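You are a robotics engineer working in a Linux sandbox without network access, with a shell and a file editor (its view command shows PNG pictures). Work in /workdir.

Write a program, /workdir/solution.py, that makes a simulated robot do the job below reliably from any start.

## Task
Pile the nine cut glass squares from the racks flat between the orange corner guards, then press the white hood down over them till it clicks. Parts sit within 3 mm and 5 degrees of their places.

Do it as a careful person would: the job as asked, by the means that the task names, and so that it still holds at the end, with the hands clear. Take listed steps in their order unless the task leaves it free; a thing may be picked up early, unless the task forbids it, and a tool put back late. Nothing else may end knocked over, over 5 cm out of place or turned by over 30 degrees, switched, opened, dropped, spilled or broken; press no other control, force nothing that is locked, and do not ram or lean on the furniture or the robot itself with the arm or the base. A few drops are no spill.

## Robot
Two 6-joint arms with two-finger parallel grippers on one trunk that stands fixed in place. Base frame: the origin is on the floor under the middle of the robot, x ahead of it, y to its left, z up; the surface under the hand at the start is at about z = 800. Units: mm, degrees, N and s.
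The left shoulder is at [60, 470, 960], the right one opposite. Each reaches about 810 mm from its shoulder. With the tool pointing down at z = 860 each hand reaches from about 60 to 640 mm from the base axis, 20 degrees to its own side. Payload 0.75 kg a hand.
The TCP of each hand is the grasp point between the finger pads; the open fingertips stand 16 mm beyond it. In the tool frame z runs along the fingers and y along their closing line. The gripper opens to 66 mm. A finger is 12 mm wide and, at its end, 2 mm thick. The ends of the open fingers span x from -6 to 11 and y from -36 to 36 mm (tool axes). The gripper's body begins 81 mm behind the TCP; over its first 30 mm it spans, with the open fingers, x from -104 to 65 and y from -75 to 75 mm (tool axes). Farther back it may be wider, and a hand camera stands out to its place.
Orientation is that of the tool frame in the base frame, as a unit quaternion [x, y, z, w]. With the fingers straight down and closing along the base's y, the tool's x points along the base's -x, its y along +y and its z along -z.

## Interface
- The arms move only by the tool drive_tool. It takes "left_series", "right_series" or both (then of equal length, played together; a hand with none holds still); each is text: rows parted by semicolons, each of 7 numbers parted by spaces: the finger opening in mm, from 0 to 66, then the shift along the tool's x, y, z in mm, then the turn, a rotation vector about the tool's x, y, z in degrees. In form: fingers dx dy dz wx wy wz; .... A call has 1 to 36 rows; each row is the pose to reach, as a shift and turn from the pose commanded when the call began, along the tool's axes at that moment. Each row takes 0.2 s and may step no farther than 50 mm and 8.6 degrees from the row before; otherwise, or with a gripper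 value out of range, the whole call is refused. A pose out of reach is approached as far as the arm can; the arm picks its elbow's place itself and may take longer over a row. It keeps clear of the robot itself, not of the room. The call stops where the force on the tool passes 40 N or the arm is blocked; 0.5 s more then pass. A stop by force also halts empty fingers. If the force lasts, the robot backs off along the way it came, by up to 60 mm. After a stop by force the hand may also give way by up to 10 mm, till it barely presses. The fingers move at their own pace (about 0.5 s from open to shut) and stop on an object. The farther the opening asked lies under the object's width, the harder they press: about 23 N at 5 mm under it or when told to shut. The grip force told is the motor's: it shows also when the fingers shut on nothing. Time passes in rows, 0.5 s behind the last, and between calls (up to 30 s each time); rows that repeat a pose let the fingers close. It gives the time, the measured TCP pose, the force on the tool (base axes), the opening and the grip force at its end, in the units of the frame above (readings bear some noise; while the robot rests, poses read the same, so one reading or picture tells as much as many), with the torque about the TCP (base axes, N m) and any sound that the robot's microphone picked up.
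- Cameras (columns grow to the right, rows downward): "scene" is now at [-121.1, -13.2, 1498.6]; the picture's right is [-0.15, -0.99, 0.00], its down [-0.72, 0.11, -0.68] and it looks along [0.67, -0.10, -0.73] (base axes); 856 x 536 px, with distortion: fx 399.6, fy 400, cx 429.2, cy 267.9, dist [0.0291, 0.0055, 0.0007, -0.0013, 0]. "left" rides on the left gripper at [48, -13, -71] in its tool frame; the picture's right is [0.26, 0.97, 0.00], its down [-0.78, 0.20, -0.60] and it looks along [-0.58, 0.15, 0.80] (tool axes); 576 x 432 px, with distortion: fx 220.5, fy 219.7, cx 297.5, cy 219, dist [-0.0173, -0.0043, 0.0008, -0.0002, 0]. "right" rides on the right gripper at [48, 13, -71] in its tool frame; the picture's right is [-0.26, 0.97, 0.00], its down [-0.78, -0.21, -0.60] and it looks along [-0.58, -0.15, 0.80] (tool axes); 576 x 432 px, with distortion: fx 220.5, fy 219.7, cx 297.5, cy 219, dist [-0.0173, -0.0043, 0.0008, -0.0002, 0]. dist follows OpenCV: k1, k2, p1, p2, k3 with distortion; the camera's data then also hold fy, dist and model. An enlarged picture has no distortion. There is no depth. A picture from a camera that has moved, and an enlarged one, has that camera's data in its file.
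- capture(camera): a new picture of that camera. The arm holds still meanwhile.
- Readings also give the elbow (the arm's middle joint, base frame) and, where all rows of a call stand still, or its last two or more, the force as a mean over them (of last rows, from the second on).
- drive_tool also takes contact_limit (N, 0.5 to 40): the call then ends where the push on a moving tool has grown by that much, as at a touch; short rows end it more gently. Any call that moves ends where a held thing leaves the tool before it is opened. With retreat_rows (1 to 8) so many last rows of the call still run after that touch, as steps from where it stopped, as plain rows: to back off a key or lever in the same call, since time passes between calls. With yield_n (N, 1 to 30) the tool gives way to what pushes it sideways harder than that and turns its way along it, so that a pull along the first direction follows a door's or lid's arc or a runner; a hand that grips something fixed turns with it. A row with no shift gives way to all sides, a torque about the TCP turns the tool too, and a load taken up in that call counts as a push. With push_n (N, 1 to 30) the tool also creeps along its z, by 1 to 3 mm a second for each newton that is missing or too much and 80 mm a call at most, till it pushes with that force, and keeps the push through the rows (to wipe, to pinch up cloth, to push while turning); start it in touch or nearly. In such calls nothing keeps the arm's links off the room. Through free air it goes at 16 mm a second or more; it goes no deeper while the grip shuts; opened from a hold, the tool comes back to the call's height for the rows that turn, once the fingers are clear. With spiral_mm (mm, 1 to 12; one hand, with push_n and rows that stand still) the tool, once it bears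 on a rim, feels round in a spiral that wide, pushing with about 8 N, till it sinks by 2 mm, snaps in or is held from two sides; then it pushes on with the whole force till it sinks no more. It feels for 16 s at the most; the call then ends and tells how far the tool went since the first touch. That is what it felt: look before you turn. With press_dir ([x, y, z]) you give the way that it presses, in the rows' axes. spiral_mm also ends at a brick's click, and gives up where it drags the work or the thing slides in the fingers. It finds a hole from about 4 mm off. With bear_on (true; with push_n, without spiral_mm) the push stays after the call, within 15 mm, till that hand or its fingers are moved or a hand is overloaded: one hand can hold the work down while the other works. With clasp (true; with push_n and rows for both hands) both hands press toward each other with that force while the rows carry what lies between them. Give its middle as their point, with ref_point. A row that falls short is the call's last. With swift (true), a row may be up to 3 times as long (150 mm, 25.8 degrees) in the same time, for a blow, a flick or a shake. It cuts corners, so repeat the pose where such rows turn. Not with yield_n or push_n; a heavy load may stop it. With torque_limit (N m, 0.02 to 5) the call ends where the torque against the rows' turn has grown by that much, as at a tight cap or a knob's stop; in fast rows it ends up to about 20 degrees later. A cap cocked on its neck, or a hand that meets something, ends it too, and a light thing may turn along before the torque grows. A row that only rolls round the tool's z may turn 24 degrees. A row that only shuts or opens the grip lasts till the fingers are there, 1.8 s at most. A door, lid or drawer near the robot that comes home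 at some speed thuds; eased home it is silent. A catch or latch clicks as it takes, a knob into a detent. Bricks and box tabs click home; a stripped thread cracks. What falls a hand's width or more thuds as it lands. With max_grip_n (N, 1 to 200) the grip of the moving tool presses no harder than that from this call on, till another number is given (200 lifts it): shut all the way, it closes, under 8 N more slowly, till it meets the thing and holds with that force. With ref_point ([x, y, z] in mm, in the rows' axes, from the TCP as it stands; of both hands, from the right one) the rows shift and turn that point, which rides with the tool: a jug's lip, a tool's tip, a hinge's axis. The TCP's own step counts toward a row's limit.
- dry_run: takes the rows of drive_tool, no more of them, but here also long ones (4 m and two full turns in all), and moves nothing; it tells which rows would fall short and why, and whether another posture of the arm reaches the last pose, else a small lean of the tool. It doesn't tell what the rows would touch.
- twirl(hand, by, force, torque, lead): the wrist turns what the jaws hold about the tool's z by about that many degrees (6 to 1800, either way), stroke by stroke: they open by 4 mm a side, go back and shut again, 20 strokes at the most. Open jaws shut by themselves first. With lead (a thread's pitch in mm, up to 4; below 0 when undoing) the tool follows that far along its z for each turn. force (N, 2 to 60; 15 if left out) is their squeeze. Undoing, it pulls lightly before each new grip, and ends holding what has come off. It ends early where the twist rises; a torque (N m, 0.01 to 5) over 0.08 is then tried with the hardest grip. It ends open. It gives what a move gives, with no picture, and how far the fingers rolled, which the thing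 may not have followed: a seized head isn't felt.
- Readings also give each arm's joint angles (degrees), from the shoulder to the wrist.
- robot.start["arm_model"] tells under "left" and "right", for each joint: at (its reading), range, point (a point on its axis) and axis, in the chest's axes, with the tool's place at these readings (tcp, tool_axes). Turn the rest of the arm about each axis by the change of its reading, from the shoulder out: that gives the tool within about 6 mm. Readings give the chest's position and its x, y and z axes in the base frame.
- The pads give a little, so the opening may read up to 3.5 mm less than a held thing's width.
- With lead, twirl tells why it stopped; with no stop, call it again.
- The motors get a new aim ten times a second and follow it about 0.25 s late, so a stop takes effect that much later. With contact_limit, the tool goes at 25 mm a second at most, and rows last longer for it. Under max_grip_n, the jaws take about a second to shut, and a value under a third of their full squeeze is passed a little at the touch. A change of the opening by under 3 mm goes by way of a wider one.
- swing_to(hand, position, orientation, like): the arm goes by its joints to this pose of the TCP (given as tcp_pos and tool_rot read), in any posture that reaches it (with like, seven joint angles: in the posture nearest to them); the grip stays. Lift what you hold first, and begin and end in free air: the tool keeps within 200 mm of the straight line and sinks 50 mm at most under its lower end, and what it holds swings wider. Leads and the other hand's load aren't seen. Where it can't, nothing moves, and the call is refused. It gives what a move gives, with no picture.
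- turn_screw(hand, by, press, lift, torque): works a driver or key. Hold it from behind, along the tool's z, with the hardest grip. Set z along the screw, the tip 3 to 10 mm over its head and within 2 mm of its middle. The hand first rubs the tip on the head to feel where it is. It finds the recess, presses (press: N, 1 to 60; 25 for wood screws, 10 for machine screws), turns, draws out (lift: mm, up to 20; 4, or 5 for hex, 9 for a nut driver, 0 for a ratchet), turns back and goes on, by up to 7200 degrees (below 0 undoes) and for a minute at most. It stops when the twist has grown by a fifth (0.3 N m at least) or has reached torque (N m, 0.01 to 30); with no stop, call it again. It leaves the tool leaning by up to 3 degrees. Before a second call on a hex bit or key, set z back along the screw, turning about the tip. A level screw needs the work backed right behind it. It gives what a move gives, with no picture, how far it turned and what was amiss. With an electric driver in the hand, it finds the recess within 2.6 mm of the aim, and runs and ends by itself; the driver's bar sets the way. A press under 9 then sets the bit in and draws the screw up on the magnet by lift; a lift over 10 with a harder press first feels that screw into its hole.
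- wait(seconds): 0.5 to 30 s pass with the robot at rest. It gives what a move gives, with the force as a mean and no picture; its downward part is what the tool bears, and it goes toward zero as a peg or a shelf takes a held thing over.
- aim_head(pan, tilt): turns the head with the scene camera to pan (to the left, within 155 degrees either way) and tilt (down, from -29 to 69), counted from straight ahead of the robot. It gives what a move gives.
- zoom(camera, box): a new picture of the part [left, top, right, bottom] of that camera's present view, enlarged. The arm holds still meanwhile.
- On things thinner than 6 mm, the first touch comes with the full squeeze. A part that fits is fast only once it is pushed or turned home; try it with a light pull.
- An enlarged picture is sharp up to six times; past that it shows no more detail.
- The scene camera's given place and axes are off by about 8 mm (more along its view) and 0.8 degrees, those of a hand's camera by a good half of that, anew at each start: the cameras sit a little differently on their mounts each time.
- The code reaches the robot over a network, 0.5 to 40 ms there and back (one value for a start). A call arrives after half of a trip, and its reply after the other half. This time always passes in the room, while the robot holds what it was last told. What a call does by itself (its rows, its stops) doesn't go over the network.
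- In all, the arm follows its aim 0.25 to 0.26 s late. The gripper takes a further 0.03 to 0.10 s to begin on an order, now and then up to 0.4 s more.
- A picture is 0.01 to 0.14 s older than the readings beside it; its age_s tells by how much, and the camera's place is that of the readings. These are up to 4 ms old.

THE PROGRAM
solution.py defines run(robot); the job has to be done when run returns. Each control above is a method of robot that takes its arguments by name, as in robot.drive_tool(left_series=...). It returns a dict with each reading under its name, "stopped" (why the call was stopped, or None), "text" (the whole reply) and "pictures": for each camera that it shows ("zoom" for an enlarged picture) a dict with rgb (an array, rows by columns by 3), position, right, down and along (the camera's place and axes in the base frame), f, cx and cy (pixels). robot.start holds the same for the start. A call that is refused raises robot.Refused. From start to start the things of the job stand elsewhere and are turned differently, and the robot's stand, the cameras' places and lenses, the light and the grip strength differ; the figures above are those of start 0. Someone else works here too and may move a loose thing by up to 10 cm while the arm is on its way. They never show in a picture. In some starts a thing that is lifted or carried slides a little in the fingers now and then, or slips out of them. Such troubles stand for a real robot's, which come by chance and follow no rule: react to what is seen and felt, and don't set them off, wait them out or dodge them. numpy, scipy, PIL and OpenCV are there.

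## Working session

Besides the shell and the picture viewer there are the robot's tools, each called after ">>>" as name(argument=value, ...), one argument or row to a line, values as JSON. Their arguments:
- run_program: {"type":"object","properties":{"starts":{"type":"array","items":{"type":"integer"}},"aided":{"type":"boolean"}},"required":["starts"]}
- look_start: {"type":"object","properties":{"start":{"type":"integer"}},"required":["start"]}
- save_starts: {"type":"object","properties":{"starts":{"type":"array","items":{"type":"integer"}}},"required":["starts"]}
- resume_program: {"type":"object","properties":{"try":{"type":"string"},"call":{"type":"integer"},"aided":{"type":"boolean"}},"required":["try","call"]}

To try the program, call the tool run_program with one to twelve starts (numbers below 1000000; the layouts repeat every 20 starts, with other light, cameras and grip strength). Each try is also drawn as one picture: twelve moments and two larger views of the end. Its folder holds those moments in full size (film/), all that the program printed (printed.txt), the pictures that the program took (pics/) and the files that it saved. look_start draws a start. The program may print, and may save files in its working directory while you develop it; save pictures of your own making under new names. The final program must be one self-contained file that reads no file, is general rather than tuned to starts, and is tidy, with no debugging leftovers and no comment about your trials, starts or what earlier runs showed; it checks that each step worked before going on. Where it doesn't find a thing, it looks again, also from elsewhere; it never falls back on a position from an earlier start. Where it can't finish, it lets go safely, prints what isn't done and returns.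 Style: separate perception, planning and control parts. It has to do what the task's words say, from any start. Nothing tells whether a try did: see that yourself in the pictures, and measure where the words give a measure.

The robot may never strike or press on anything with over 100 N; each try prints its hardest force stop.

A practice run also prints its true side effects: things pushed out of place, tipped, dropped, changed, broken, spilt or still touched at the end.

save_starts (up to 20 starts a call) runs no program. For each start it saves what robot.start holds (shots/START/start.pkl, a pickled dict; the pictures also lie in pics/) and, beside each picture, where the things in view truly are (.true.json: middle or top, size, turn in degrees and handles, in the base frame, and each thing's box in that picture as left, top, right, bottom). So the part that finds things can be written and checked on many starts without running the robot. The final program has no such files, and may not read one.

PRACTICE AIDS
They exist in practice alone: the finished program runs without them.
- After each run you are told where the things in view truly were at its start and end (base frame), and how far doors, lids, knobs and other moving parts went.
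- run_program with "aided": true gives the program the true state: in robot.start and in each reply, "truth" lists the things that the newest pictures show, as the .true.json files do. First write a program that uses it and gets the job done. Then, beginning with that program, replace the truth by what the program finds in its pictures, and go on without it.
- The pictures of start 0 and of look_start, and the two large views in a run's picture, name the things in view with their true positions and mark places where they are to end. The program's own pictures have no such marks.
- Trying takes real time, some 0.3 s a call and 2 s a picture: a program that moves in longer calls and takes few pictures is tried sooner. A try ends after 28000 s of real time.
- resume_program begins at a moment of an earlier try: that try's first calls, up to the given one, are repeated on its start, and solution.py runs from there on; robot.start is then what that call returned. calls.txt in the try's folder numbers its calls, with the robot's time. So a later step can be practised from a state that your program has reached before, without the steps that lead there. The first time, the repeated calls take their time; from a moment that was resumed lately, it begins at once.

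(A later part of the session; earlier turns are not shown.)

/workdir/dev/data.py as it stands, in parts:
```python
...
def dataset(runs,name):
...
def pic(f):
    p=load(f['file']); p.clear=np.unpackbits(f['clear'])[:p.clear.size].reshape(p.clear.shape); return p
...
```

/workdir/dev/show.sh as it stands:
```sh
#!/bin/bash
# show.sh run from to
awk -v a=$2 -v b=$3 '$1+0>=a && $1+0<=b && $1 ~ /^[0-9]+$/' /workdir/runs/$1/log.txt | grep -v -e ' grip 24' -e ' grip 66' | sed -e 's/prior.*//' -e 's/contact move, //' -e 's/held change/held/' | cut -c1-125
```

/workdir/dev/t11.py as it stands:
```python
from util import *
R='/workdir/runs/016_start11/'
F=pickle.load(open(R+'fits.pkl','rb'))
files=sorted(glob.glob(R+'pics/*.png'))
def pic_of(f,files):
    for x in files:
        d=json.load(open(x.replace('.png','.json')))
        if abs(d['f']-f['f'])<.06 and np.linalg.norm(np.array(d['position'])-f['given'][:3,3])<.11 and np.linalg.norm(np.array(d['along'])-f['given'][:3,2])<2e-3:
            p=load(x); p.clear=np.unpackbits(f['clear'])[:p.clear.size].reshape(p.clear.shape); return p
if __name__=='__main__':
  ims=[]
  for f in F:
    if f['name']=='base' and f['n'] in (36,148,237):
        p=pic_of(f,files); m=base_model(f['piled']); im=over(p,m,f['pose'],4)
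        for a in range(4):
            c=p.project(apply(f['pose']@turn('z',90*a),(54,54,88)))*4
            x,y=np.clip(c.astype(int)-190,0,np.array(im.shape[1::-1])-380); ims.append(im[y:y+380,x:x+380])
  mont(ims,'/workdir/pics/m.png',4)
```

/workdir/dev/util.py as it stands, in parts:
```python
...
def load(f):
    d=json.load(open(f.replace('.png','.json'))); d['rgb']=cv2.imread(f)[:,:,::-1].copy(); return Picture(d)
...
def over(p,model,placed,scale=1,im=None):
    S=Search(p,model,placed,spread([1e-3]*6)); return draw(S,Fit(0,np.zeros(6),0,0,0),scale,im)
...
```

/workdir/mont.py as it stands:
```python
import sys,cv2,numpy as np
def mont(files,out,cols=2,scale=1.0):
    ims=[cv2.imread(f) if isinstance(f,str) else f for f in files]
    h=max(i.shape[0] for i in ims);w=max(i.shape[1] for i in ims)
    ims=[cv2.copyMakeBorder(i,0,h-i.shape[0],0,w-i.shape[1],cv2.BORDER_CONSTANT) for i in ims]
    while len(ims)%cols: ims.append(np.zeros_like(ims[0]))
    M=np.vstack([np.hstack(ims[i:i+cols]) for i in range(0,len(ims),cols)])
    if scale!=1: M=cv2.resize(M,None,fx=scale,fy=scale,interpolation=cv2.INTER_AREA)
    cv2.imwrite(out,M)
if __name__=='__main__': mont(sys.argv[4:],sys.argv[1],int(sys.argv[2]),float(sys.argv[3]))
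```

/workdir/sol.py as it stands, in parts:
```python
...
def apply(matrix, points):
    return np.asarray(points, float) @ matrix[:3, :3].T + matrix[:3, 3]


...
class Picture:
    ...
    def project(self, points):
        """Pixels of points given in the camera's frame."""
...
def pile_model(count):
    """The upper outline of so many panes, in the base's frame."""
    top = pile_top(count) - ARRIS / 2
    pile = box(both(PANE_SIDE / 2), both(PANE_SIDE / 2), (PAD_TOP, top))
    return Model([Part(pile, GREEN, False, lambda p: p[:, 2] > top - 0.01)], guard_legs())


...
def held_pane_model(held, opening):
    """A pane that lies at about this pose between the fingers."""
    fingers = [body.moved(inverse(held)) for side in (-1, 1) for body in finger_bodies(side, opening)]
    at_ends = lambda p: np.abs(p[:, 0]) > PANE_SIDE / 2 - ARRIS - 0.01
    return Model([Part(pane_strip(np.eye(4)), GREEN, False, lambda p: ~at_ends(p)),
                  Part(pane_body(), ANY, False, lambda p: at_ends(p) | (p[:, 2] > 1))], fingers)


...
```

>>> run_program(
  starts=[2,9,18],
  aided=true,
)

```text
start 2: the program ran to its end; ended at 726 s after 331 calls; force stops 0; side effects: none; picture: runs/021_start2/film.png
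truly, at the start (base frame, mm): square packing base middle [465.0, -92.0, 858.0], turned -30.0 degrees; cut glass square middle [348.0, 130.0, 871.0], turned -90.0 degrees; cut glass square middle [384.0, 130.0, 871.0], turned -90.0 degrees; cut glass square middle [420.0, 130.0, 871.0], turned -90.0 degrees; cut glass square middle [456.0, 130.0, 871.0], turned -90.0 degrees; cut glass square middle [492.0, 130.0, 871.0], turned -90.0 degrees; cut glass square middle [528.0, 130.0, 871.0], turned -90.0 degrees; cut glass square middle [322.0, -270.0, 871.0], turned -90.0 degrees; cut glass square middle [358.0, -270.0, 871.0], turned -90.0 degrees; cut glass square middle [394.0, -270.0, 871.0], turned -90.0 degrees; white packing hood middle [513.0, -265.0, 855.0], turned -90.0 degrees; packing board middle [438.0, -70.0, 818.0], turned -90.0 degrees; first square of the single glass strip middle [302.0, -447.0, 802.0], turned -91.0 degrees; second square of the single glass strip middle [411.0, -449.0, 802.0], turned -91.0 degrees; third square of the single glass strip middle [520.0, -451.0, 802.0], turned -91.0 degrees; leaflet middle [719.0, -127.0, 933.0], turned -93.0 degrees
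truly, at the end (base frame, mm): square packing base middle [469.0, -97.0, 858.0], turned -28.0 degrees; cut glass square middle [469.0, -99.0, 856.0], turned -118.0 degrees; cut glass square middle [468.0, -97.0, 861.0], turned -118.0 degrees; cut glass square middle [468.0, -96.0, 866.0], turned -118.0 degrees; cut glass square middle [468.0, -97.0, 886.0], turned 62.0 degrees; cut glass square middle [470.0, -98.0, 891.0], turned -118.0 degrees; cut glass square middle [469.0, -99.0, 896.0], turned -28.0 degrees; cut glass square middle [470.0, -97.0, 871.0], turned -118.0 degrees; cut glass square middle [470.0, -97.0, 876.0], turned -28.0 degrees; cut glass square middle [469.0, -98.0, 881.0], turned -28.0 degrees; white packing hood middle [469.0, -97.0, 888.0], turned -118.0 degrees; first square of the single glass strip middle [302.0, -447.0, 802.0], turned -91.0 degrees; single glass square middle [308.0, -617.0, 802.0], turned -83.0 degrees; second square of the single glass strip middle [411.0, -449.0, 802.0], turned -91.0 degrees; third square of the single glass strip middle [520.0, -451.0, 802.0], turned -91.0 degrees
224 Setback: the pane does not stand on the pile.
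237 Setback: the board is not to be seen.
331 Done: the panes lie flat between the guards and the hood has clicked home.

start 9: the program ran to its end; ended at 646 s after 298 calls; force stops 0; side effects: none; picture: runs/021_start9/film.png
truly, at the start (base frame, mm): square packing base middle [570.0, 161.0, 858.0], turned 26.0 degrees; cut glass square middle [406.0, 339.0, 871.0], turned -92.0 degrees; cut glass square middle [442.0, 338.0, 871.0], turned -92.0 degrees; cut glass square middle [478.0, 337.0, 871.0], turned -92.0 degrees; cut glass square middle [514.0, 335.0, 871.0], turned -92.0 degrees; cut glass square middle [550.0, 334.0, 871.0], turned -92.0 degrees; cut glass square middle [586.0, 333.0, 871.0], turned -92.0 degrees; cut glass square middle [366.0, -60.0, 871.0], turned -92.0 degrees; cut glass square middle [402.0, -61.0, 871.0], turned -92.0 degrees; cut glass square middle [438.0, -62.0, 871.0], turned -92.0 degrees; white packing hood middle [553.0, -31.0, 855.0], turned 163.0 degrees; packing board middle [489.0, 136.0, 818.0], turned -92.0 degrees; first square of the single glass strip middle [352.0, -297.0, 802.0], turned -91.0 degrees; top square of the stack middle [725.0, 365.0, 973.0], turned -89.0 degrees; stacked glass square middle [724.0, 367.0, 963.0], turned -90.0 degrees; stacked glass square middle [727.0, 365.0, 968.0], turned -90.0 degrees
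truly, at the end (base frame, mm): square packing base middle [570.0, 161.0, 858.0], turned 27.0 degrees; white packing hood middle [570.0, 161.0, 888.0], turned -153.0 degrees; single glass square middle [358.0, -467.0, 802.0], turned -83.0 degrees; first square of the single glass strip middle [352.0, -297.0, 802.0], turned -91.0 degrees; second square of the single glass strip middle [461.0, -299.0, 802.0], turned -91.0 degrees
260 reseating
298 Done: the panes lie flat between the guards and the hood has clicked home.

start 18: the program ran to its end; ended at 690 s after 316 calls; force stops 0; side effects: none; picture: runs/021_start18/film.png
truly, at the start (base frame, mm): square packing base middle [577.0, -31.0, 858.0], turned -3.0 degrees; cut glass square middle [375.0, 119.0, 871.0], turned -90.0 degrees; cut glass square middle [411.0, 119.0, 871.0], turned -90.0 degrees; cut glass square middle [447.0, 119.0, 871.0], turned -90.0 degrees; cut glass square middle [483.0, 120.0, 871.0], turned -90.0 degrees; cut glass square middle [519.0, 120.0, 871.0], turned -90.0 degrees; cut glass square middle [555.0, 120.0, 871.0], turned -90.0 degrees; cut glass square middle [352.0, -281.0, 871.0], turned -90.0 degrees; cut glass square middle [388.0, -281.0, 871.0], turned -90.0 degrees; cut glass square middle [424.0, -281.0, 871.0], turned -90.0 degrees; white packing hood middle [556.0, -240.0, 855.0], turned -117.0 degrees; packing board middle [466.0, -80.0, 818.0], turned -90.0 degrees
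truly, at the end (base frame, mm): square packing base middle [578.0, -31.0, 858.0], turned -3.0 degrees; cut glass square middle [577.0, -31.0, 871.0], turned -93.0 degrees; cut glass square middle [577.0, -31.0, 876.0], turned -93.0 degrees; cut glass square middle [578.0, -32.0, 881.0], turned -93.0 degrees; cut glass square middle [577.0, -31.0, 886.0], turned -93.0 degrees; cut glass square middle [577.0, -30.0, 891.0], turned -93.0 degrees; cut glass square middle [579.0, -30.0, 896.0], turned -93.0 degrees; cut glass square middle [577.0, -30.0, 856.0], turned -93.0 degrees; cut glass square middle [579.0, -31.0, 861.0], turned -93.0 degrees; cut glass square middle [579.0, -30.0, 866.0], turned -93.0 degrees; white packing hood middle [578.0, -31.0, 888.0], turned -93.0 degrees; first square of the single glass strip middle [352.0, -497.0, 802.0], turned -91.0 degrees; single glass square middle [358.0, -667.0, 802.0], turned -83.0 degrees; second square of the single glass strip middle [461.0, -499.0, 802.0], turned -91.0 degrees; third square of the single glass strip middle [570.0, -501.0, 802.0], turned -91.0 degrees
30 Setback: the pane does not stand on the pile.
216 reseating
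316 Done: the panes lie flat between the guards and the hood has clicked home.
```

```bash
cd /workdir && dev/show.sh 021_start2 205 262; echo; dev/show.sh 021_start18 14 60
```

```text
206 settle 1 moves, miss 1.8
207 settle 1 moves, miss 1.0
208 grip 0 4.2
209 LAY Lay(side=0, flip=0, tilt=26)
212 pane [-0.2 -0.7 2.7 -0.4 0.1 0.2] sup 0.96/143 z2 7 
212 held [-0.2 -0.9 2.7 -0.4 0.1 0.2] in base [-35.8 -94.9 173.6 -35.9 14.1 173.8]
213 base [0.3 0.2 0.0 -0.1 0.1 0.1] sup 0.79/276 z2 1 
217 settle 3 moves, miss 1.0
218 pane [-2.9 -0.7 2.4 0.1 0.0 -0.3] sup 0.84/120 z2 7 
218 held [-2.7 0.3 -0.3 0.5 -0.1 -0.5] in base [46.9 -57.5 107.8 46.3 51.5 106.6]
218 base [0.1 0.0 -0.2 0.0 0.0 0.0] sup 0.85/94 z2 0 
220 settle 2 moves, miss 1.1
221 pane [-2.9 -0.6 2.4 0.1 0.1 -0.3] sup 0.88/117 z2 7 
221 held [-0.0 0.0 -0.0 -0.0 0.0 0.0] in base [47.3 -54.5 107.5 47.1 54.5 106.9]
221 base [-0.1 -0.1 0.1 0.0 -0.1 0.1] sup 0.89/142 z2 0 
223 off [-2.3 -1.0 12.9] 1.0 deg
224 pane [-2.8 -0.4 2.8 -1.8 0.4 0.8] sup 0.93/151 z2 13 
224 held [0.0 -0.6 0.4 -1.9 0.3 1.0] in base [54.2 -56.1 98.6 54.4 52.9 100.2]
224 SAID Setback: the pane does not stand on the pile.
225 off [-0.1 -0.1 -4.0] 0.7 deg
230 rack [1.5 0.0 0.1 -0.0 0.0 -0.1] sup 1.00/15 z2 0 
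237 SAID Setback: the board is not to be seen.
239 settle 0 moves, miss 1.0
240 off [-0.2 -2.0 4.7] 0.5 deg
242 off [0.2 1.5 0.8] 0.3 deg
247 rack [1.4 -0.0 0.0 -0.0 -0.0 0.1] sup 1.00/138 z2 0 
248 base [-0.2 -0.0 0.0 -0.1 0.1 -0.0] sup 0.93/176 z2 0 
249 hood [-0.2 0.1 0.2 0.0 -0.1 -0.0] sup 0.86/447 z2 0 
250 rack [-0.5 0.0 0.0 0.1 -0.0 -0.1] sup 0.19/650 z2 2 
250 stock 7 [(54.0, 200.0), (90.0, 200.0)]
251 base [0.0 -0.1 -0.1 -0.1 0.2 -0.0] sup 0.92/232 z2 1 
251 pile [-0.2 0.4 -0.7 0.2 0.1 0.1] sup 0.95/85 z2 1 
252 hood [-0.1 -0.0 0.2 0.0 -0.1 -0.0] sup 0.88/608 z2 0 
252 PICK 7 left ((54.0, 200.0), 180, 15, 70) 1.5s
254 rack [-1.0 -0.3 -0.7 0.1 0.1 0.0] sup 0.94/150 z2 0 
256 rack [-0.3 0.4 0.3 0.1 -0.0 0.0] sup 0.96/207 z2 0 
258 settle 1 moves, miss 0.6
259 settle 1 moves, miss 0.4
260 grip 0 4.2
261 LAY Lay(side=0, flip=180, tilt=45)

15 settle 1 moves, miss 1.4
17 settle 2 moves, miss 0.3
18 grip 0 4.4
19 LAY Lay(side=0, flip=180, tilt=45)
21 pane [-0.5 0.7 2.9 -0.2 -0.1 0.1] sup 0.86/128 z2 6 
21 held [-0.4 0.5 2.9 -0.2 -0.1 0.1] in base [4.2 -5.9 174.2 3.8 -114.9 174.4]
22 base [-6.3 21.0 -0.5 0.5 0.3 0.2] sup 0.94/247 z2 3 
24 settle 1 moves, miss 1.1
25 pane [-0.5 0.7 3.1 -0.4 -0.2 0.0] sup 0.88/130 z2 8 
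25 held [-0.1 -0.0 0.2 -0.2 -0.0 -0.1] in base [46.2 53.9 106.9 46.5 -55.1 107.2]
25 base [0.2 -0.5 -0.4 -0.0 -0.0 0.0] sup 1.00/81 z2 0 
29 off [-0.0 0.8 5.5] 0.4 deg
30 pane [1.1 0.8 2.4 -1.0 -0.2 0.0] sup 0.50/131 z2 9 
30 pane [0.1 0.1 10.6 -1.6 0.3 -0.9] sup 0.83/121 z2 9 
30 held [0.5 -1.3 7.5 -1.2 0.5 -0.9] in base [57.1 54.3 45.7 57.5 -54.7 46.8]
30 SAID Setback: the pane does not stand on the pile.
31 off [-0.3 1.3 -1.7] 0.4 deg
35 rack [-0.2 1.9 0.4 0.1 -0.3 0.1] sup 0.99/455 z2 2 
36 base [0.4 -0.0 -0.2 -0.0 0.1 0.0] sup 0.90/216 z2 0 
37 hood [0.3 -0.1 -0.3 0.2 0.2 -0.1] sup 0.77/444 z2 1 
37 LAY Lay(side=0, flip=180, tilt=38)
39 pane [0.1 0.8 3.1 -0.3 -0.7 0.6] sup 0.79/126 z2 10 
39 pane [-0.6 0.0 8.9 -0.6 -0.6 0.1] sup 0.95/119 z2 2 
39 held [-0.3 -0.3 8.9 -0.6 -0.6 0.1] in base [0.2 -6.0 163.6 0.4 -115.0 162.1]
40 base [0.0 1.0 0.8 -0.4 0.2 -0.1] sup 0.96/279 z2 2 
43 settle 2 moves, miss 0.5
44 pane [-0.1 0.1 0.4 -0.4 -0.0 0.0] sup 0.94/125 z2 1 
44 held [-0.1 -0.2 0.4 -0.4 -0.0 0.0] in base [47.6 54.8 108.0 47.6 -54.2 107.7]
44 base [0.3 -0.3 -0.5 -0.0 0.0 0.0] sup 0.99/87 z2 0 
48 off [0.2 -0.2 -1.0] 0.3 deg
49 pane [0.2 0.1 0.4 -0.3 0.1 -0.0] sup 0.84/128 z2 0 
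49 held [0.2 0.1 -0.0 0.1 0.2 -0.0] in base [53.6 53.2 45.8 53.2 -55.8 46.7]
51 off [1.6 2.2 9.2] 0.8 deg
52 off [2.0 2.1 11.1] 0.9 deg
53 off [0.6 -0.3 1.8] 0.2 deg
56 base [0.7 -0.3 -1.0 -0.1 0.3 -0.0] sup 0.98/345 z2 2 
56 pile [-0.1 0.9 -0.1 0.1 0.1 0.1] sup 0.79/104 z2 2 
57 hood [-0.1 -0.1 0.1 0.2 0.2 0.0] sup 0.76/536 z2 1 
57 PICK 1 right ((-80.0, -200.0), 180, -15, 0) 4.7s
59 rack [-0.5 -1.9 -0.5 -0.1 -0.0 -0.4] sup 0.95/168 z2 1 
```

View /workdir/runs/021_start2/film.png

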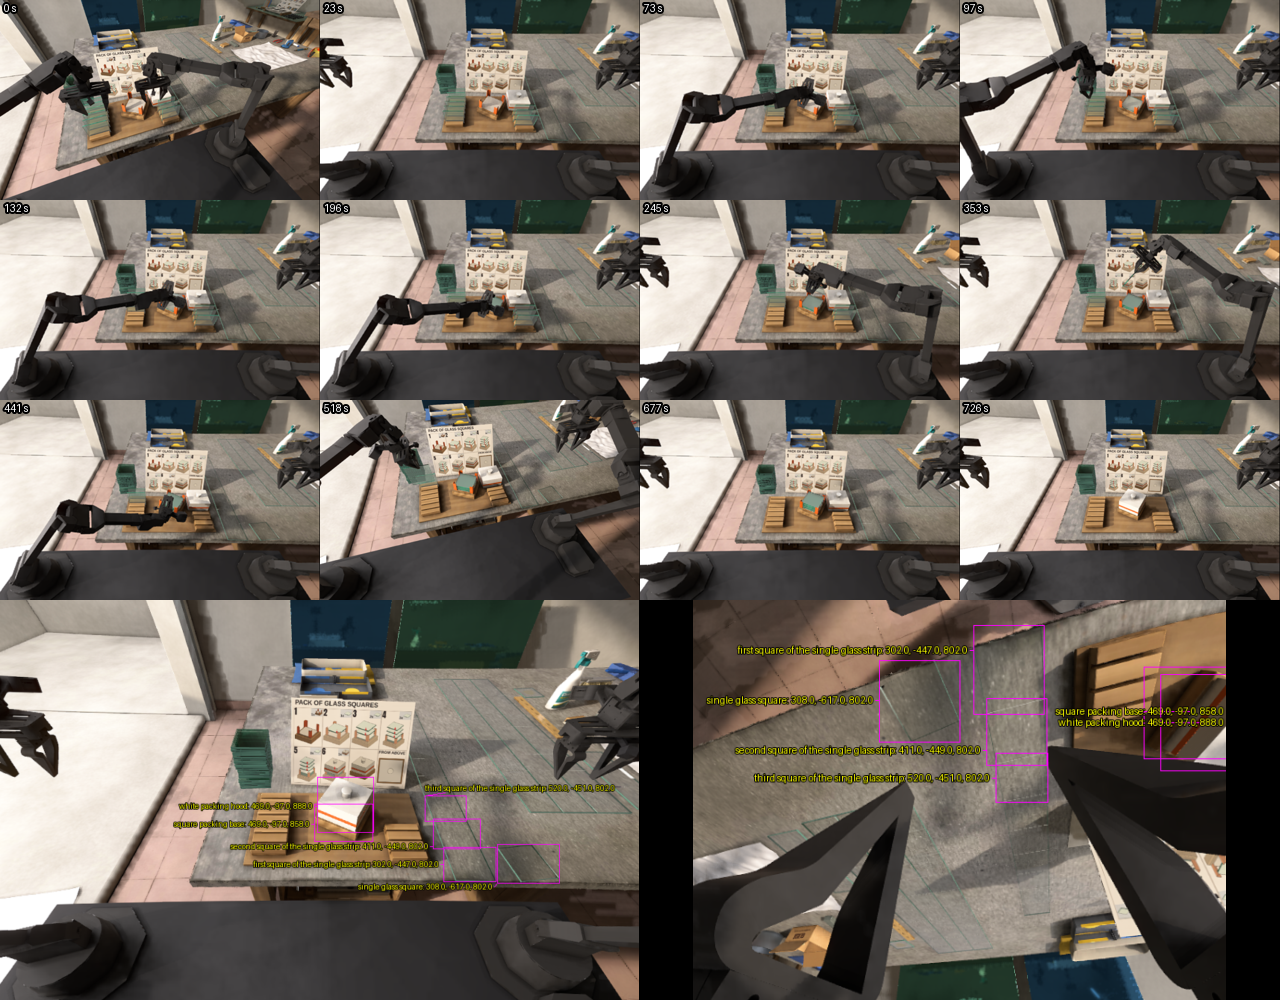

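```bash
cd /workdir && ls runs/021_start18/o0[2-4]*; python3 mont.py pics/m.png 3 0.9 runs/021_start18/o025_pane.jpg runs/021_start18/o030_pane.jpg runs/021_start18/o039_pane.jpg runs/021_start18/o044_pane.jpg runs/021_start2/o221_pane.jpg runs/021_start2/o224_pane.jpg; grep -n "" runs/021_start18/calls.txt | sed -n 16,50p | cut -c1-100
```

```text
runs/021_start18/o021_pane.jpg
runs/021_start18/o022_base.jpg
runs/021_start18/o025_base.jpg
runs/021_start18/o025_pane.jpg
runs/021_start18/o030_pane.jpg
runs/021_start18/o035_rack.jpg
runs/021_start18/o036_base.jpg
runs/021_start18/o037_hood.jpg
runs/021_start18/o039_pane.jpg
runs/021_start18/o040_base.jpg
runs/021_start18/o044_base.jpg
runs/021_start18/o044_pane.jpg
runs/021_start18/o049_pane.jpg
16:16 50.2 s drive_tool
17:17 51.7 s drive_tool
18:18 52.6 s drive_tool
19:19 57.2 s drive_tool
20:20 61.0 s drive_tool
21:21 61.1 s capture
22:22 61.6 s zoom
23:23 66.8 s drive_tool
24:24 68.3 s drive_tool
25:25 68.4 s capture
26:26 71.7 s drive_tool
27:27 73.8 s drive_tool
28:28 76.2 s drive_tool
29:29 78.0 s drive_tool
30:30 78.0 s capture
31:31 83.5 s drive_tool
32:32 87.7 s drive_tool
33:33 88.7 s aim_head
34:34 88.8 s capture
35:35 88.9 s zoom
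36:36 89.4 s zoom
37:37 96.4 s zoom
38:38 107.5 s drive_tool
39:39 107.5 s capture
40:40 110.2 s zoom
41:41 114.6 s drive_tool
42:42 116.3 s drive_tool
43:43 117.8 s drive_tool
44:44 117.9 s capture
45:45 121.0 s drive_tool
46:46 123.3 s drive_tool
47:47 125.4 s drive_tool
48:48 127.4 s drive_tool
49:49 127.4 s capture
50:50 129.1 s drive_tool
```

View /workdir/pics/m.png

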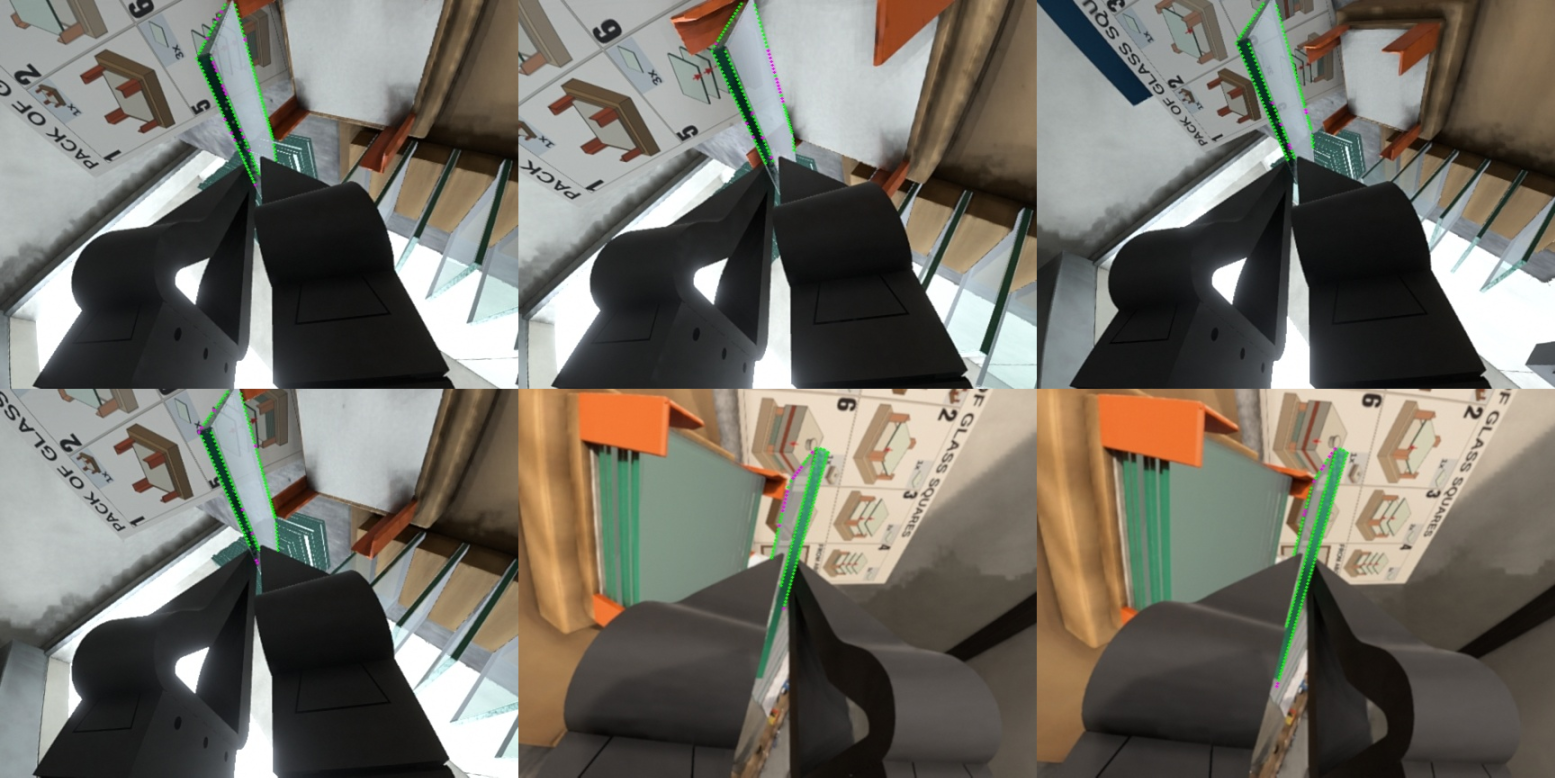

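```bash
cd /workdir && cat > dev/brief.py <<'P'
import sys,re
for run in sys.argv[1:]:
    print('==',run); out=[]
    for l in open('/workdir/runs/%s/log.txt'%run):
        w=l.split()
        if len(w)<2 or not w[0].isdigit(): 
            continue
        num=lambda s:[float(x) for x in re.search(r'\[([^\]]*)\]',s).group(1).split()]
        if w[1]=='PICK': print(' '.join(out)); out=[w[0],'#'+w[2],w[3][0],re.sub(r'\.0|[() ]','',l[l.index('('):l.rindex(')')])]
        elif w[1]=='LAY': out.append('L'+','.join(re.findall(r'=(-?\d+)',l)))
        elif w[1]=='COVER': out.append('C'+','.join(re.findall(r'=(-?\d+)',l)))
        elif w[1]=='contact': o=num(l); out.append('%.0f'%o[2] if max(abs(o[0]),abs(o[1]))<3 else '(%.0f,%.0f,%.0f)'%tuple(o))
        elif w[1]=='held':
            o=num(l)
            if max(map(abs,o[:3]))>3.5 or max(map(abs,o[3:]))>2.5: out.append('%s:HELD%s'%(w[0],[round(x) for x in o]))
        elif w[1]=='pile':
            o=num(l); out.append('pile(%.1f,%s)'%(o[2],re.search(r'sup (\S+)',l).group(1)))
        elif w[1] in('base','hood','rack','pane'):
            o=num(l); s=re.search(r'sup (\S+)/(\d+)',l)
            if float(s.group(1))<0.66 and int(s.group(2))>0: out.append('%s:%s?%s/%s'%(w[0],w[1],s.group(1),s.group(2)))
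            elif w[1]=='base' and int(w[0])>30 and max(abs(o[0]),abs(o[1]))>2.5: out.append('%s:base%s'%(w[0],[round(x) for x in o[:2]]))
        elif w[1]=='SAID' or 'STOP' in l or 'heard' in l: out.append('<%s>'%l.strip()[:70].replace('SAID ',''))
    print(' '.join(out))
P
python3 dev/brief.py 021_start2 021_start9 021_start18
```

```text
== 021_start2

9 #0 l -90,200,0,0,0 L0,0,38 2 3 4 3 pile(0.6,1.00/77)
40 #1 l -54,200,0,0,0 L0,0,38 2 3 4 4 pile(-0.3,0.96/79)
66 #2 l -18,200,0,0,70 L0,0,38 1 2 4 0 pile(-0.3,0.99/80)
92 #3 r -116,-200,180,-15,0 L0,180,60 1 3 4 2 pile(1.1,0.96/81)
120 #4 r -80,-200,180,0,0 L90,180,66 1 2 3 1 pile(1.1,0.91/82)
145 #5 r -44,-200,0,0,0 L90,0,60 1 2 3 0 pile(0.6,0.96/85)
171 #6 l 18,200,180,15,70 L0,0,26 4 2 3 1 pile(-0.5,0.93/86)
202 #7 l 54,200,180,15,70 L0,0,26 13 <224 Setback: the pane does not stand on the pile.> -4 <237 Setback: the board is not to be seen.> 5 1 250:rack?0.19/650 pile(-0.7,0.95/85)
252 #7 l 54,200,180,15,70 L0,180,45 263:HELD[5, 0, 1, 0, 0, 0] 2 4 6 2 pile(0.5,0.96/89)
279 #8 l 90,200,0,-30,70 L270,180,38 2 3 4 -1 pile(-0.5,0.97/91) C C270,15,0 5 2 4 <326 drive_tool heard snap> 12 -0 -2 <331 Done: the panes lie flat between the guards and the hood has >
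== 021_start9

9 #0 l -90,200,0,-15,0 L0,0,60 1 4 5 -0 pile(1.8,0.80/75)
43 #1 l -54,200,0,-15,0 L0,0,60 2 4 5 2 pile(1.7,0.93/75)
69 #2 l -18,200,0,-15,0 L0,0,60 1 4 5 0 pile(1.4,1.00/76)
95 #3 l 18,200,0,-15,0 L0,0,60 0 2 4 -2 pile(1.0,1.00/78)
123 #4 l 54,200,0,-15,70 L0,0,60 1 3 4 0 pile(1.3,1.00/80)
153 #5 l -116,-200,0,-30,70 L0,0,38 -0 3 3 1 pile(1.2,1.00/20)
182 #6 l 90,200,0,-15,70 L0,0,60 2 2 3 1 pile(0.8,1.00/85)
208 #7 l -80,-200,0,-30,70 L0,0,72 0 2 3 1 pile(1.6,1.00/42)
233 #8 l -44,-200,0,-45,70 L270,180,60 245:base[3, 3] 1 2 2 2 pile(-3.2,0.55/89) pile(-3.2,0.56/89) <260 reseating> 0 1 pile(0.7,0.89/89) C165,50,0 C 1 1 4 <292 drive_tool heard snap> 10 0 2 <298 Done: the panes lie flat between the guards and the hood has >
== 021_start18

9 #0 r -116,-200,180,-15,0 L0,180,45 6 30:pane?0.50/131 30:HELD[0, -1, 8, -1, 0, -1] <30 Setback: the pane does not stand on the pile.> -2 L0,180,38 39:HELD[0, 0, 9, -1, -1, 0] -1 9 11 2 pile(-0.1,0.79/104)
57 #1 r -80,-200,180,-15,0 L0,180,38 2 3 5 -0 pile(1.7,0.80/109)
83 #2 r -44,-200,180,-15,0 L0,180,38 2 2 4 2 pile(1.8,0.76/114)
111 #3 l -90,200,0,0,70 L0,0,26 -0 2 3 1 pile(-0.2,0.81/108)
139 #4 l -54,200,0,0,70 L0,0,26 1 2 3 -2 pile(0.6,0.79/121)
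164 #5 l -18,200,0,-15,70 L0,0,32 173:HELD[1, -1, 4, 0, -1, 0] 2 2 -0 pile(1.2,0.76/128)
188 #6 l 18,200,0,-15,70 L0,0,32 -2 2 3 2 pile(0.5,0.65/133) pile(0.6,0.65/133) <216 reseating> 6 (3,1,8) -1 pile(0.6,0.73/132)
230 #7 l 54,200,0,-15,70 L0,0,32 -1 2 3 1 pile(1.1,0.72/136)
261 #8 l 90,200,0,-30,70 L0,0,45 -0 2 3 1 pile(2.0,0.94/140) C C15,-60,0 304:hood?0.65/294 307:hood?0.65/294 0 -0 4 <311 drive_tool heard snap> 11 0 -1 <316 Done: the panes lie flat between the guards and the hood has >
```

```bash
cd /workdir && ls runs/021_start18/*pile* runs/021_start9/*pile* | tr '\n' ' '; python3 mont.py pics/m.png 2 0.9 runs/021_start18/o21[3-6]_pile.jpg runs/021_start9/o2[56]?_pile.jpg
```

```text
runs/021_start18/o056_pile.jpg runs/021_start18/o082_pile.jpg runs/021_start18/o110_pile.jpg runs/021_start18/o138_pile.jpg runs/021_start18/o163_pile.jpg runs/021_start18/o187_pile.jpg runs/021_start18/o214_pile.jpg runs/021_start18/o216_pile.jpg runs/021_start18/o229_pile.jpg runs/021_start18/o260_pile.jpg runs/021_start18/o286_pile.jpg runs/021_start18/state_055_check_pile.pkl runs/021_start18/state_081_check_pile.pkl runs/021_start18/state_109_check_pile.pkl runs/021_start18/state_137_check_pile.pkl runs/021_start18/state_162_check_pile.pkl runs/021_start18/state_186_check_pile.pkl runs/021_start18/state_213_check_pile.pkl runs/021_start18/state_259_check_pile.pkl runs/021_start18/state_285_check_pile.pkl runs/021_start9/o042_pile.jpg runs/021_start9/o068_pile.jpg runs/021_start9/o094_pile.jpg runs/021_start9/o122_pile.jpg runs/021_start9/o152_pile.jpg runs/021_start9/o181_pile.jpg runs/021_start9/o207_pile.jpg runs/021_start9/o232_pile.jpg runs/021_start9/o258_pile.jpg runs/021_start9/o260_pile.jpg runs/021_start9/o271_pile.jpg runs/021_start9/state_041_check_pile.pkl runs/021_start9/state_067_check_pile.pkl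 runs/021_start9/state_093_check_pile.pkl runs/021_start9/state_121_check_pile.pkl runs/021_start9/state_151_check_pile.pkl runs/021_start9/state_180_check_pile.pkl runs/021_start9/state_206_check_pile.pkl runs/021_start9/state_231_check_pile.pkl runs/021_start9/state_257_check_pile.pkl 
```

View /workdir/pics/m.png

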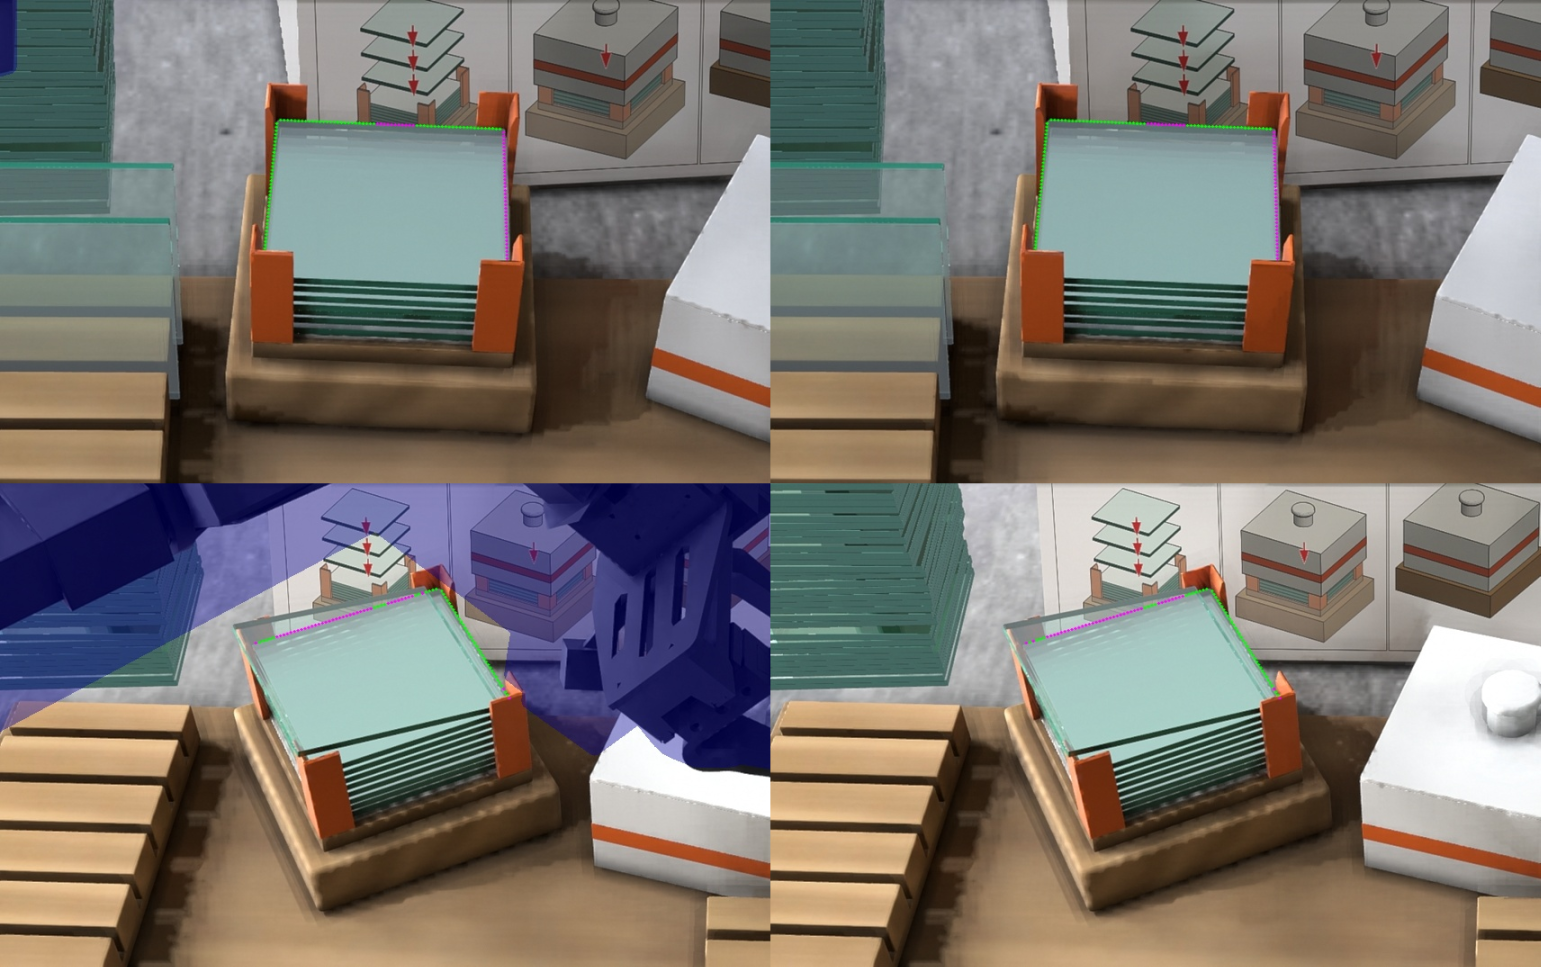

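```bash
cd /workdir && cat dev/data.py dev/util.py; ls runs/021_start2/pics | sed -n 95,125p | tr '\n' ' '
```

```text
from t11 import *
def dataset(runs,name):
    out=[]
    for r in runs:
        R='/workdir/runs/%s/'%r
        if not os.path.exists(R+'fits.pkl'): continue
        F=pickle.load(open(R+'fits.pkl','rb')); files=sorted(glob.glob(R+'pics/*.png'))
        meta=[json.load(open(x.replace('.png','.json'))) for x in files]
        for f in F:
            if f['name']!=name: continue
            c=[x for x,d in zip(files,meta) if abs(d['f']-f['f'])<.06 and np.linalg.norm(np.array(d['position'])-f['given'][:3,3])<.11 and np.linalg.norm(np.array(d['along'])-f['given'][:3,2])<2e-3]
            c=sorted(c,key=lambda x:abs(int(os.path.basename(x)[:3])-f['n']))
            if c: out.append(dict(f,run=r,file=c[0],scene=f['given'][2,3]>1400))
    return out
def pic(f):
    p=load(f['file']); p.clear=np.unpackbits(f['clear'])[:p.clear.size].reshape(p.clear.shape); return p
RUNS=[r for r in sorted(os.listdir('/workdir/runs')) if r>='016']
import sys,json,pickle,glob,time,os
sys.path.insert(0,'/workdir')
import sol
from sol import *
from mont import mont
np.set_printoptions(precision=2,suppress=True,linewidth=170)
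def load(f):
    d=json.load(open(f.replace('.png','.json'))); d['rgb']=cv2.imread(f)[:,:,::-1].copy(); return Picture(d)
def start(s): return pickle.load(open(f'/workdir/shots/{s}/start.pkl','rb'))
def layout(s):
    T={}
    for c in ['scene','left','right']:
        for t in json.load(open(f'/workdir/shots/{s%20}/pics/000_{c}.true.json'))['things']: T[(t['name'],tuple(t['centre']))]=t
    return list(T.values())
def tpose(s,name):
    t=[t for t in layout(s) if name in t['name']][0]
    return shift(*t['centre'][:2],809)@turn('z',t['yaw'])
def draw(S,fit,scale=1,im=None):
    S.last=None; S.refine(fit.step,(2.5,))
    if im is None:
        im=S.picture.rgb[:,:,::-1].astype(np.uint8).copy(); im[S.picture.clear==0]=(im[S.picture.clear==0]*.6+np.array([60,0,0])).astype(np.uint8)
        im=cv2.resize(im,None,fx=scale,fy=scale,interpolation=cv2.INTER_CUBIC)
    if S.last:
        e,at,n,off,ag,w=S.last
        for p,a in zip(at,ag): cv2.circle(im,tuple(np.rint(((p+.5)*scale-.5)*8).astype(int)),8,(0,255,0) if a else (255,0,255),-1,cv2.LINE_AA,3)
    return im
MOUNT={h:pose(Rotation.from_matrix(np.array([[g*.2588,.9659,0],[-.78,g*.205,-.6],[-.58,g*.15,.8]]).T).as_matrix(),[48,-g*13,-71]) for h,g in(('left',1),('right',-1))}
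MOUNT={'left':from_step([48.1,-12.8,-71,-31.2,-23.97,72.42]),'right':from_step([48.1,12.8,-71,-25.7,-33.36,100.79])}
_m={}
def mount(s,h):
    if (s,h) not in _m:
        f=Search(Picture(start(s)['pictures'][h]),finger_model(66),inverse(MOUNT[h]),spread(4,3,5,.4,.4,.4)).best(4); _m[s,h]=inverse(f.pose)
    return _m[s,h]
def tune(items,names,steps,rounds=3):
    # items: list of (Search, fit, model factory)
    def cost():
        c=0
        for it in items:
            S,f,mk=it; S.model=mk(); g=S.refine(f.step,(3,2.5)); e,at,n,off,ag,w=S.last
            c+=np.mean(np.minimum(off**2,1.5**2))
        return c/len(items)
    def get(n): return eval('sol.'+n)
    def put(n,v):
        if '[' in n:
            b=n.split('[')[0]; L=list(getattr(sol,b)); L[int(n[-2])]=v; setattr(sol,b,tuple(L))
        else: setattr(sol,n,v)
    for r in range(rounds):
        for n,st in zip(names,steps):
            v=get(n); xs=np.array([-2,-1,0,1,2])*st; cs=[]
            for x in xs: put(n,v+x); cs.append(cost())
            a,b,c=np.polyfit(xs,cs,2); put(n,v+(np.clip(-b/2/a,xs[0],xs[-1]) if a>0 else xs[np.argmin(cs)]))
        for it in items: it[0].model=it[2](); it[1]=it[0].refine(it[1].step)
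        print({n:round(float(get(n)),2) for n in names},round(cost(),3),np.array([it[1].support for it in items]))
def troom(s):
    b=tpose(s,'board')@turn('z',90); P=np.array([t['centre'][:2] for t in layout(s) if t['name']=='cut glass square'])
    L=apply(inverse(b),np.c_[P,np.zeros(len(P))])[:,:2]; S=np.array(RACKS['left']+RACKS['right'])
    d=np.mean([l-S[np.argmin(np.linalg.norm(S-l,axis=1))] for l in L],axis=0)
    B=Belief(); B.put('level',[809],spread(1))
    for n,p in(('board',b@shift(*d)),('base',tpose(s,'base')),('hood',tpose(s,'hood'))): B.put(n,(p[0,3],p[1,3],heading(p)),spread(1,1,1))
    return Room(B)
def over(p,model,placed,scale=1,im=None):
    S=Search(p,model,placed,spread([1e-3]*6)); return draw(S,Fit(0,np.zeros(6),0,0,0),scale,im)
def hand(f,s,h,op,cover=True):
    p=load(f); M=mount(s,h); tool=p.pose@inverse(MOUNT[h]); p.pose=tool@M
    if cover:
        for side in(-1,1): p.cover(finger_bodies(side,op),inverse(M))
    return p,tool
188_right.json 188_right.png 189_zoom.json 189_zoom.png 192_right.json 192_right.png 196_right.json 196_right.png 204_zoom.json 204_zoom.png 205_zoom.json 205_zoom.png 209_left.json 209_left.png 211_left.json 211_left.png 220_left.json 220_left.png 221_zoom.json 221_zoom.png 225_left.json 225_left.png 229_left.json 229_left.png 238_zoom.json 238_zoom.png 239_zoom.json 239_zoom.png 241_left.json 241_left.png 250_left.json 
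```

```bash
cd /workdir/dev && cat > t20.py <<'P'
from data import *
D=[f for f in dataset(['021_start2'],'pane') if 210<f['n']<270]
ims=[]
for f in D:
    p=pic(f); m=held_pane_model(np.eye(4),4.2)._replace(opaque=[])
    im=over(p,m,f['pose'],5)
    c=p.project(apply(f['pose'],[(54.5,0,20),(-54.5,0,20)])); c=c[np.argmin(c[:,1])]
    x,y=int(c[0]*5),int(c[1]*5); im=cv2.copyMakeBorder(im,400,400,400,400,0)[y+200:y+800,x+200:x+550]
    cv2.putText(im,str(f['n']),(5,25),0,.9,(0,255,255),2); ims.append(im); print(f['n'],f['file'],f['support'])
cv2.imwrite('/workdir/pics/m.png',np.hstack(ims[:5]))
P
python3 t20.py
```

```text
212 /workdir/runs/021_start2/pics/250_left.png 0.958041958041958
218 /workdir/runs/021_start2/pics/257_left.png 0.8416666666666667
221 /workdir/runs/021_start2/pics/260_left.png 0.8803418803418803
224 /workdir/runs/021_start2/pics/263_left.png 0.9337748344370861
263 /workdir/runs/021_start2/pics/303_left.png 0.8560606060606061
268 /workdir/runs/021_start2/pics/308_left.png 0.8840579710144928
```

View /workdir/pics/m.png

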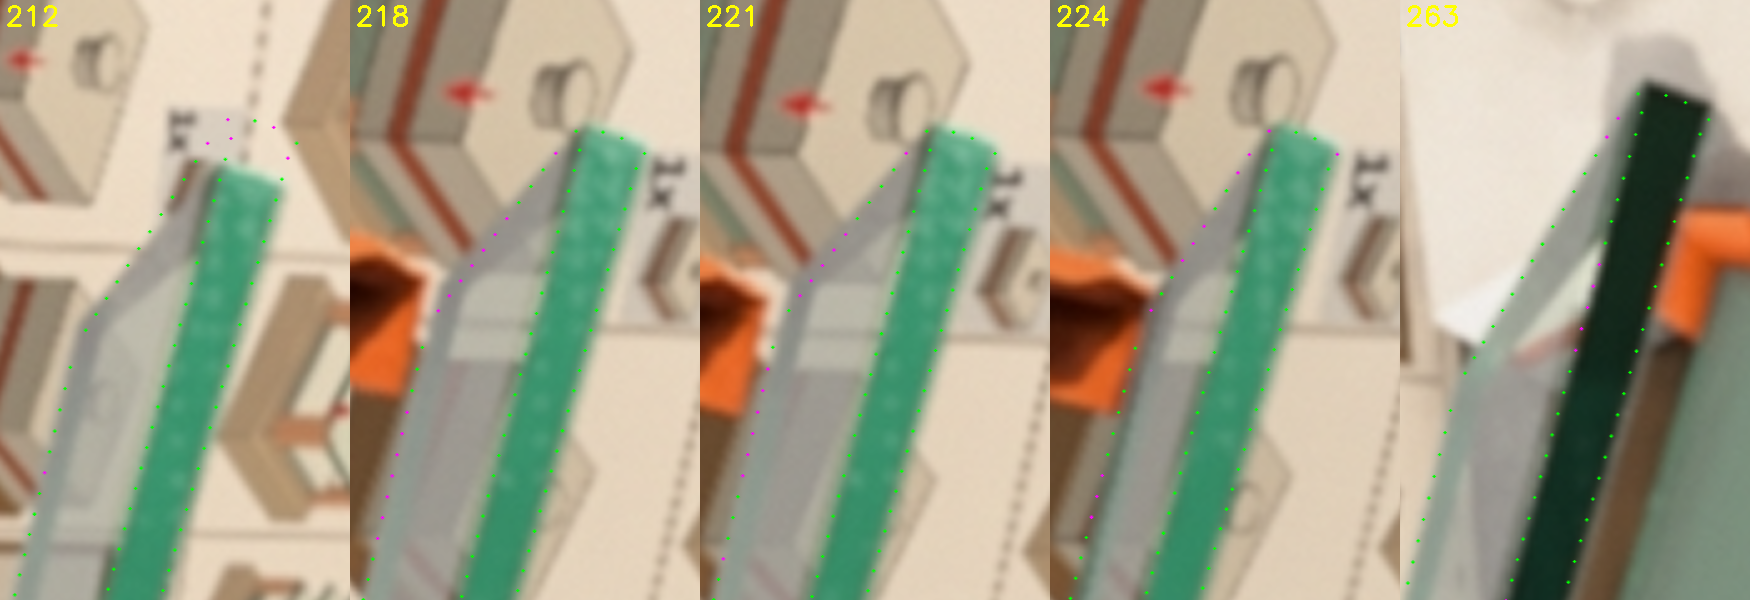

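```bash
cd /workdir/dev && cat > t21.py <<'P'
from data import *
D=dataset(['021_start18'],'pile')
ims=[]
for f in D[4:10:2]:
    p=pic(f); im=over(p,pile_model(f['piled']),f['pose'],2.2)
    ims.append(im[130:850,520:1200])
cv2.imwrite('/workdir/pics/m.png',np.hstack(ims))
P
python3 t21.py; python3 - <<'P'
import json
d=json.load(open('/workdir/shots/2/pics/000_scene.true.json')); print(d['things'][:2])
P
```

```text
[{'name': 'square packing base', 'centre': [465.0, -92.0, 858.0], 'size': [142.0, 142.0, 98.0], 'yaw': -30.0, 'tilt': 0, 'foot_top_z': [809.0, 907.0], 'box': [324, 245, 400, 322]}, {'name': 'cut glass square', 'centre': [348.0, 130.0, 871.0], 'size': [109.0, 109.0, 5.0], 'yaw': -90.0, 'tilt': 90, 'foot_top_z': [817.0, 926.0], 'box': [219, 321, 298, 368]}]
```

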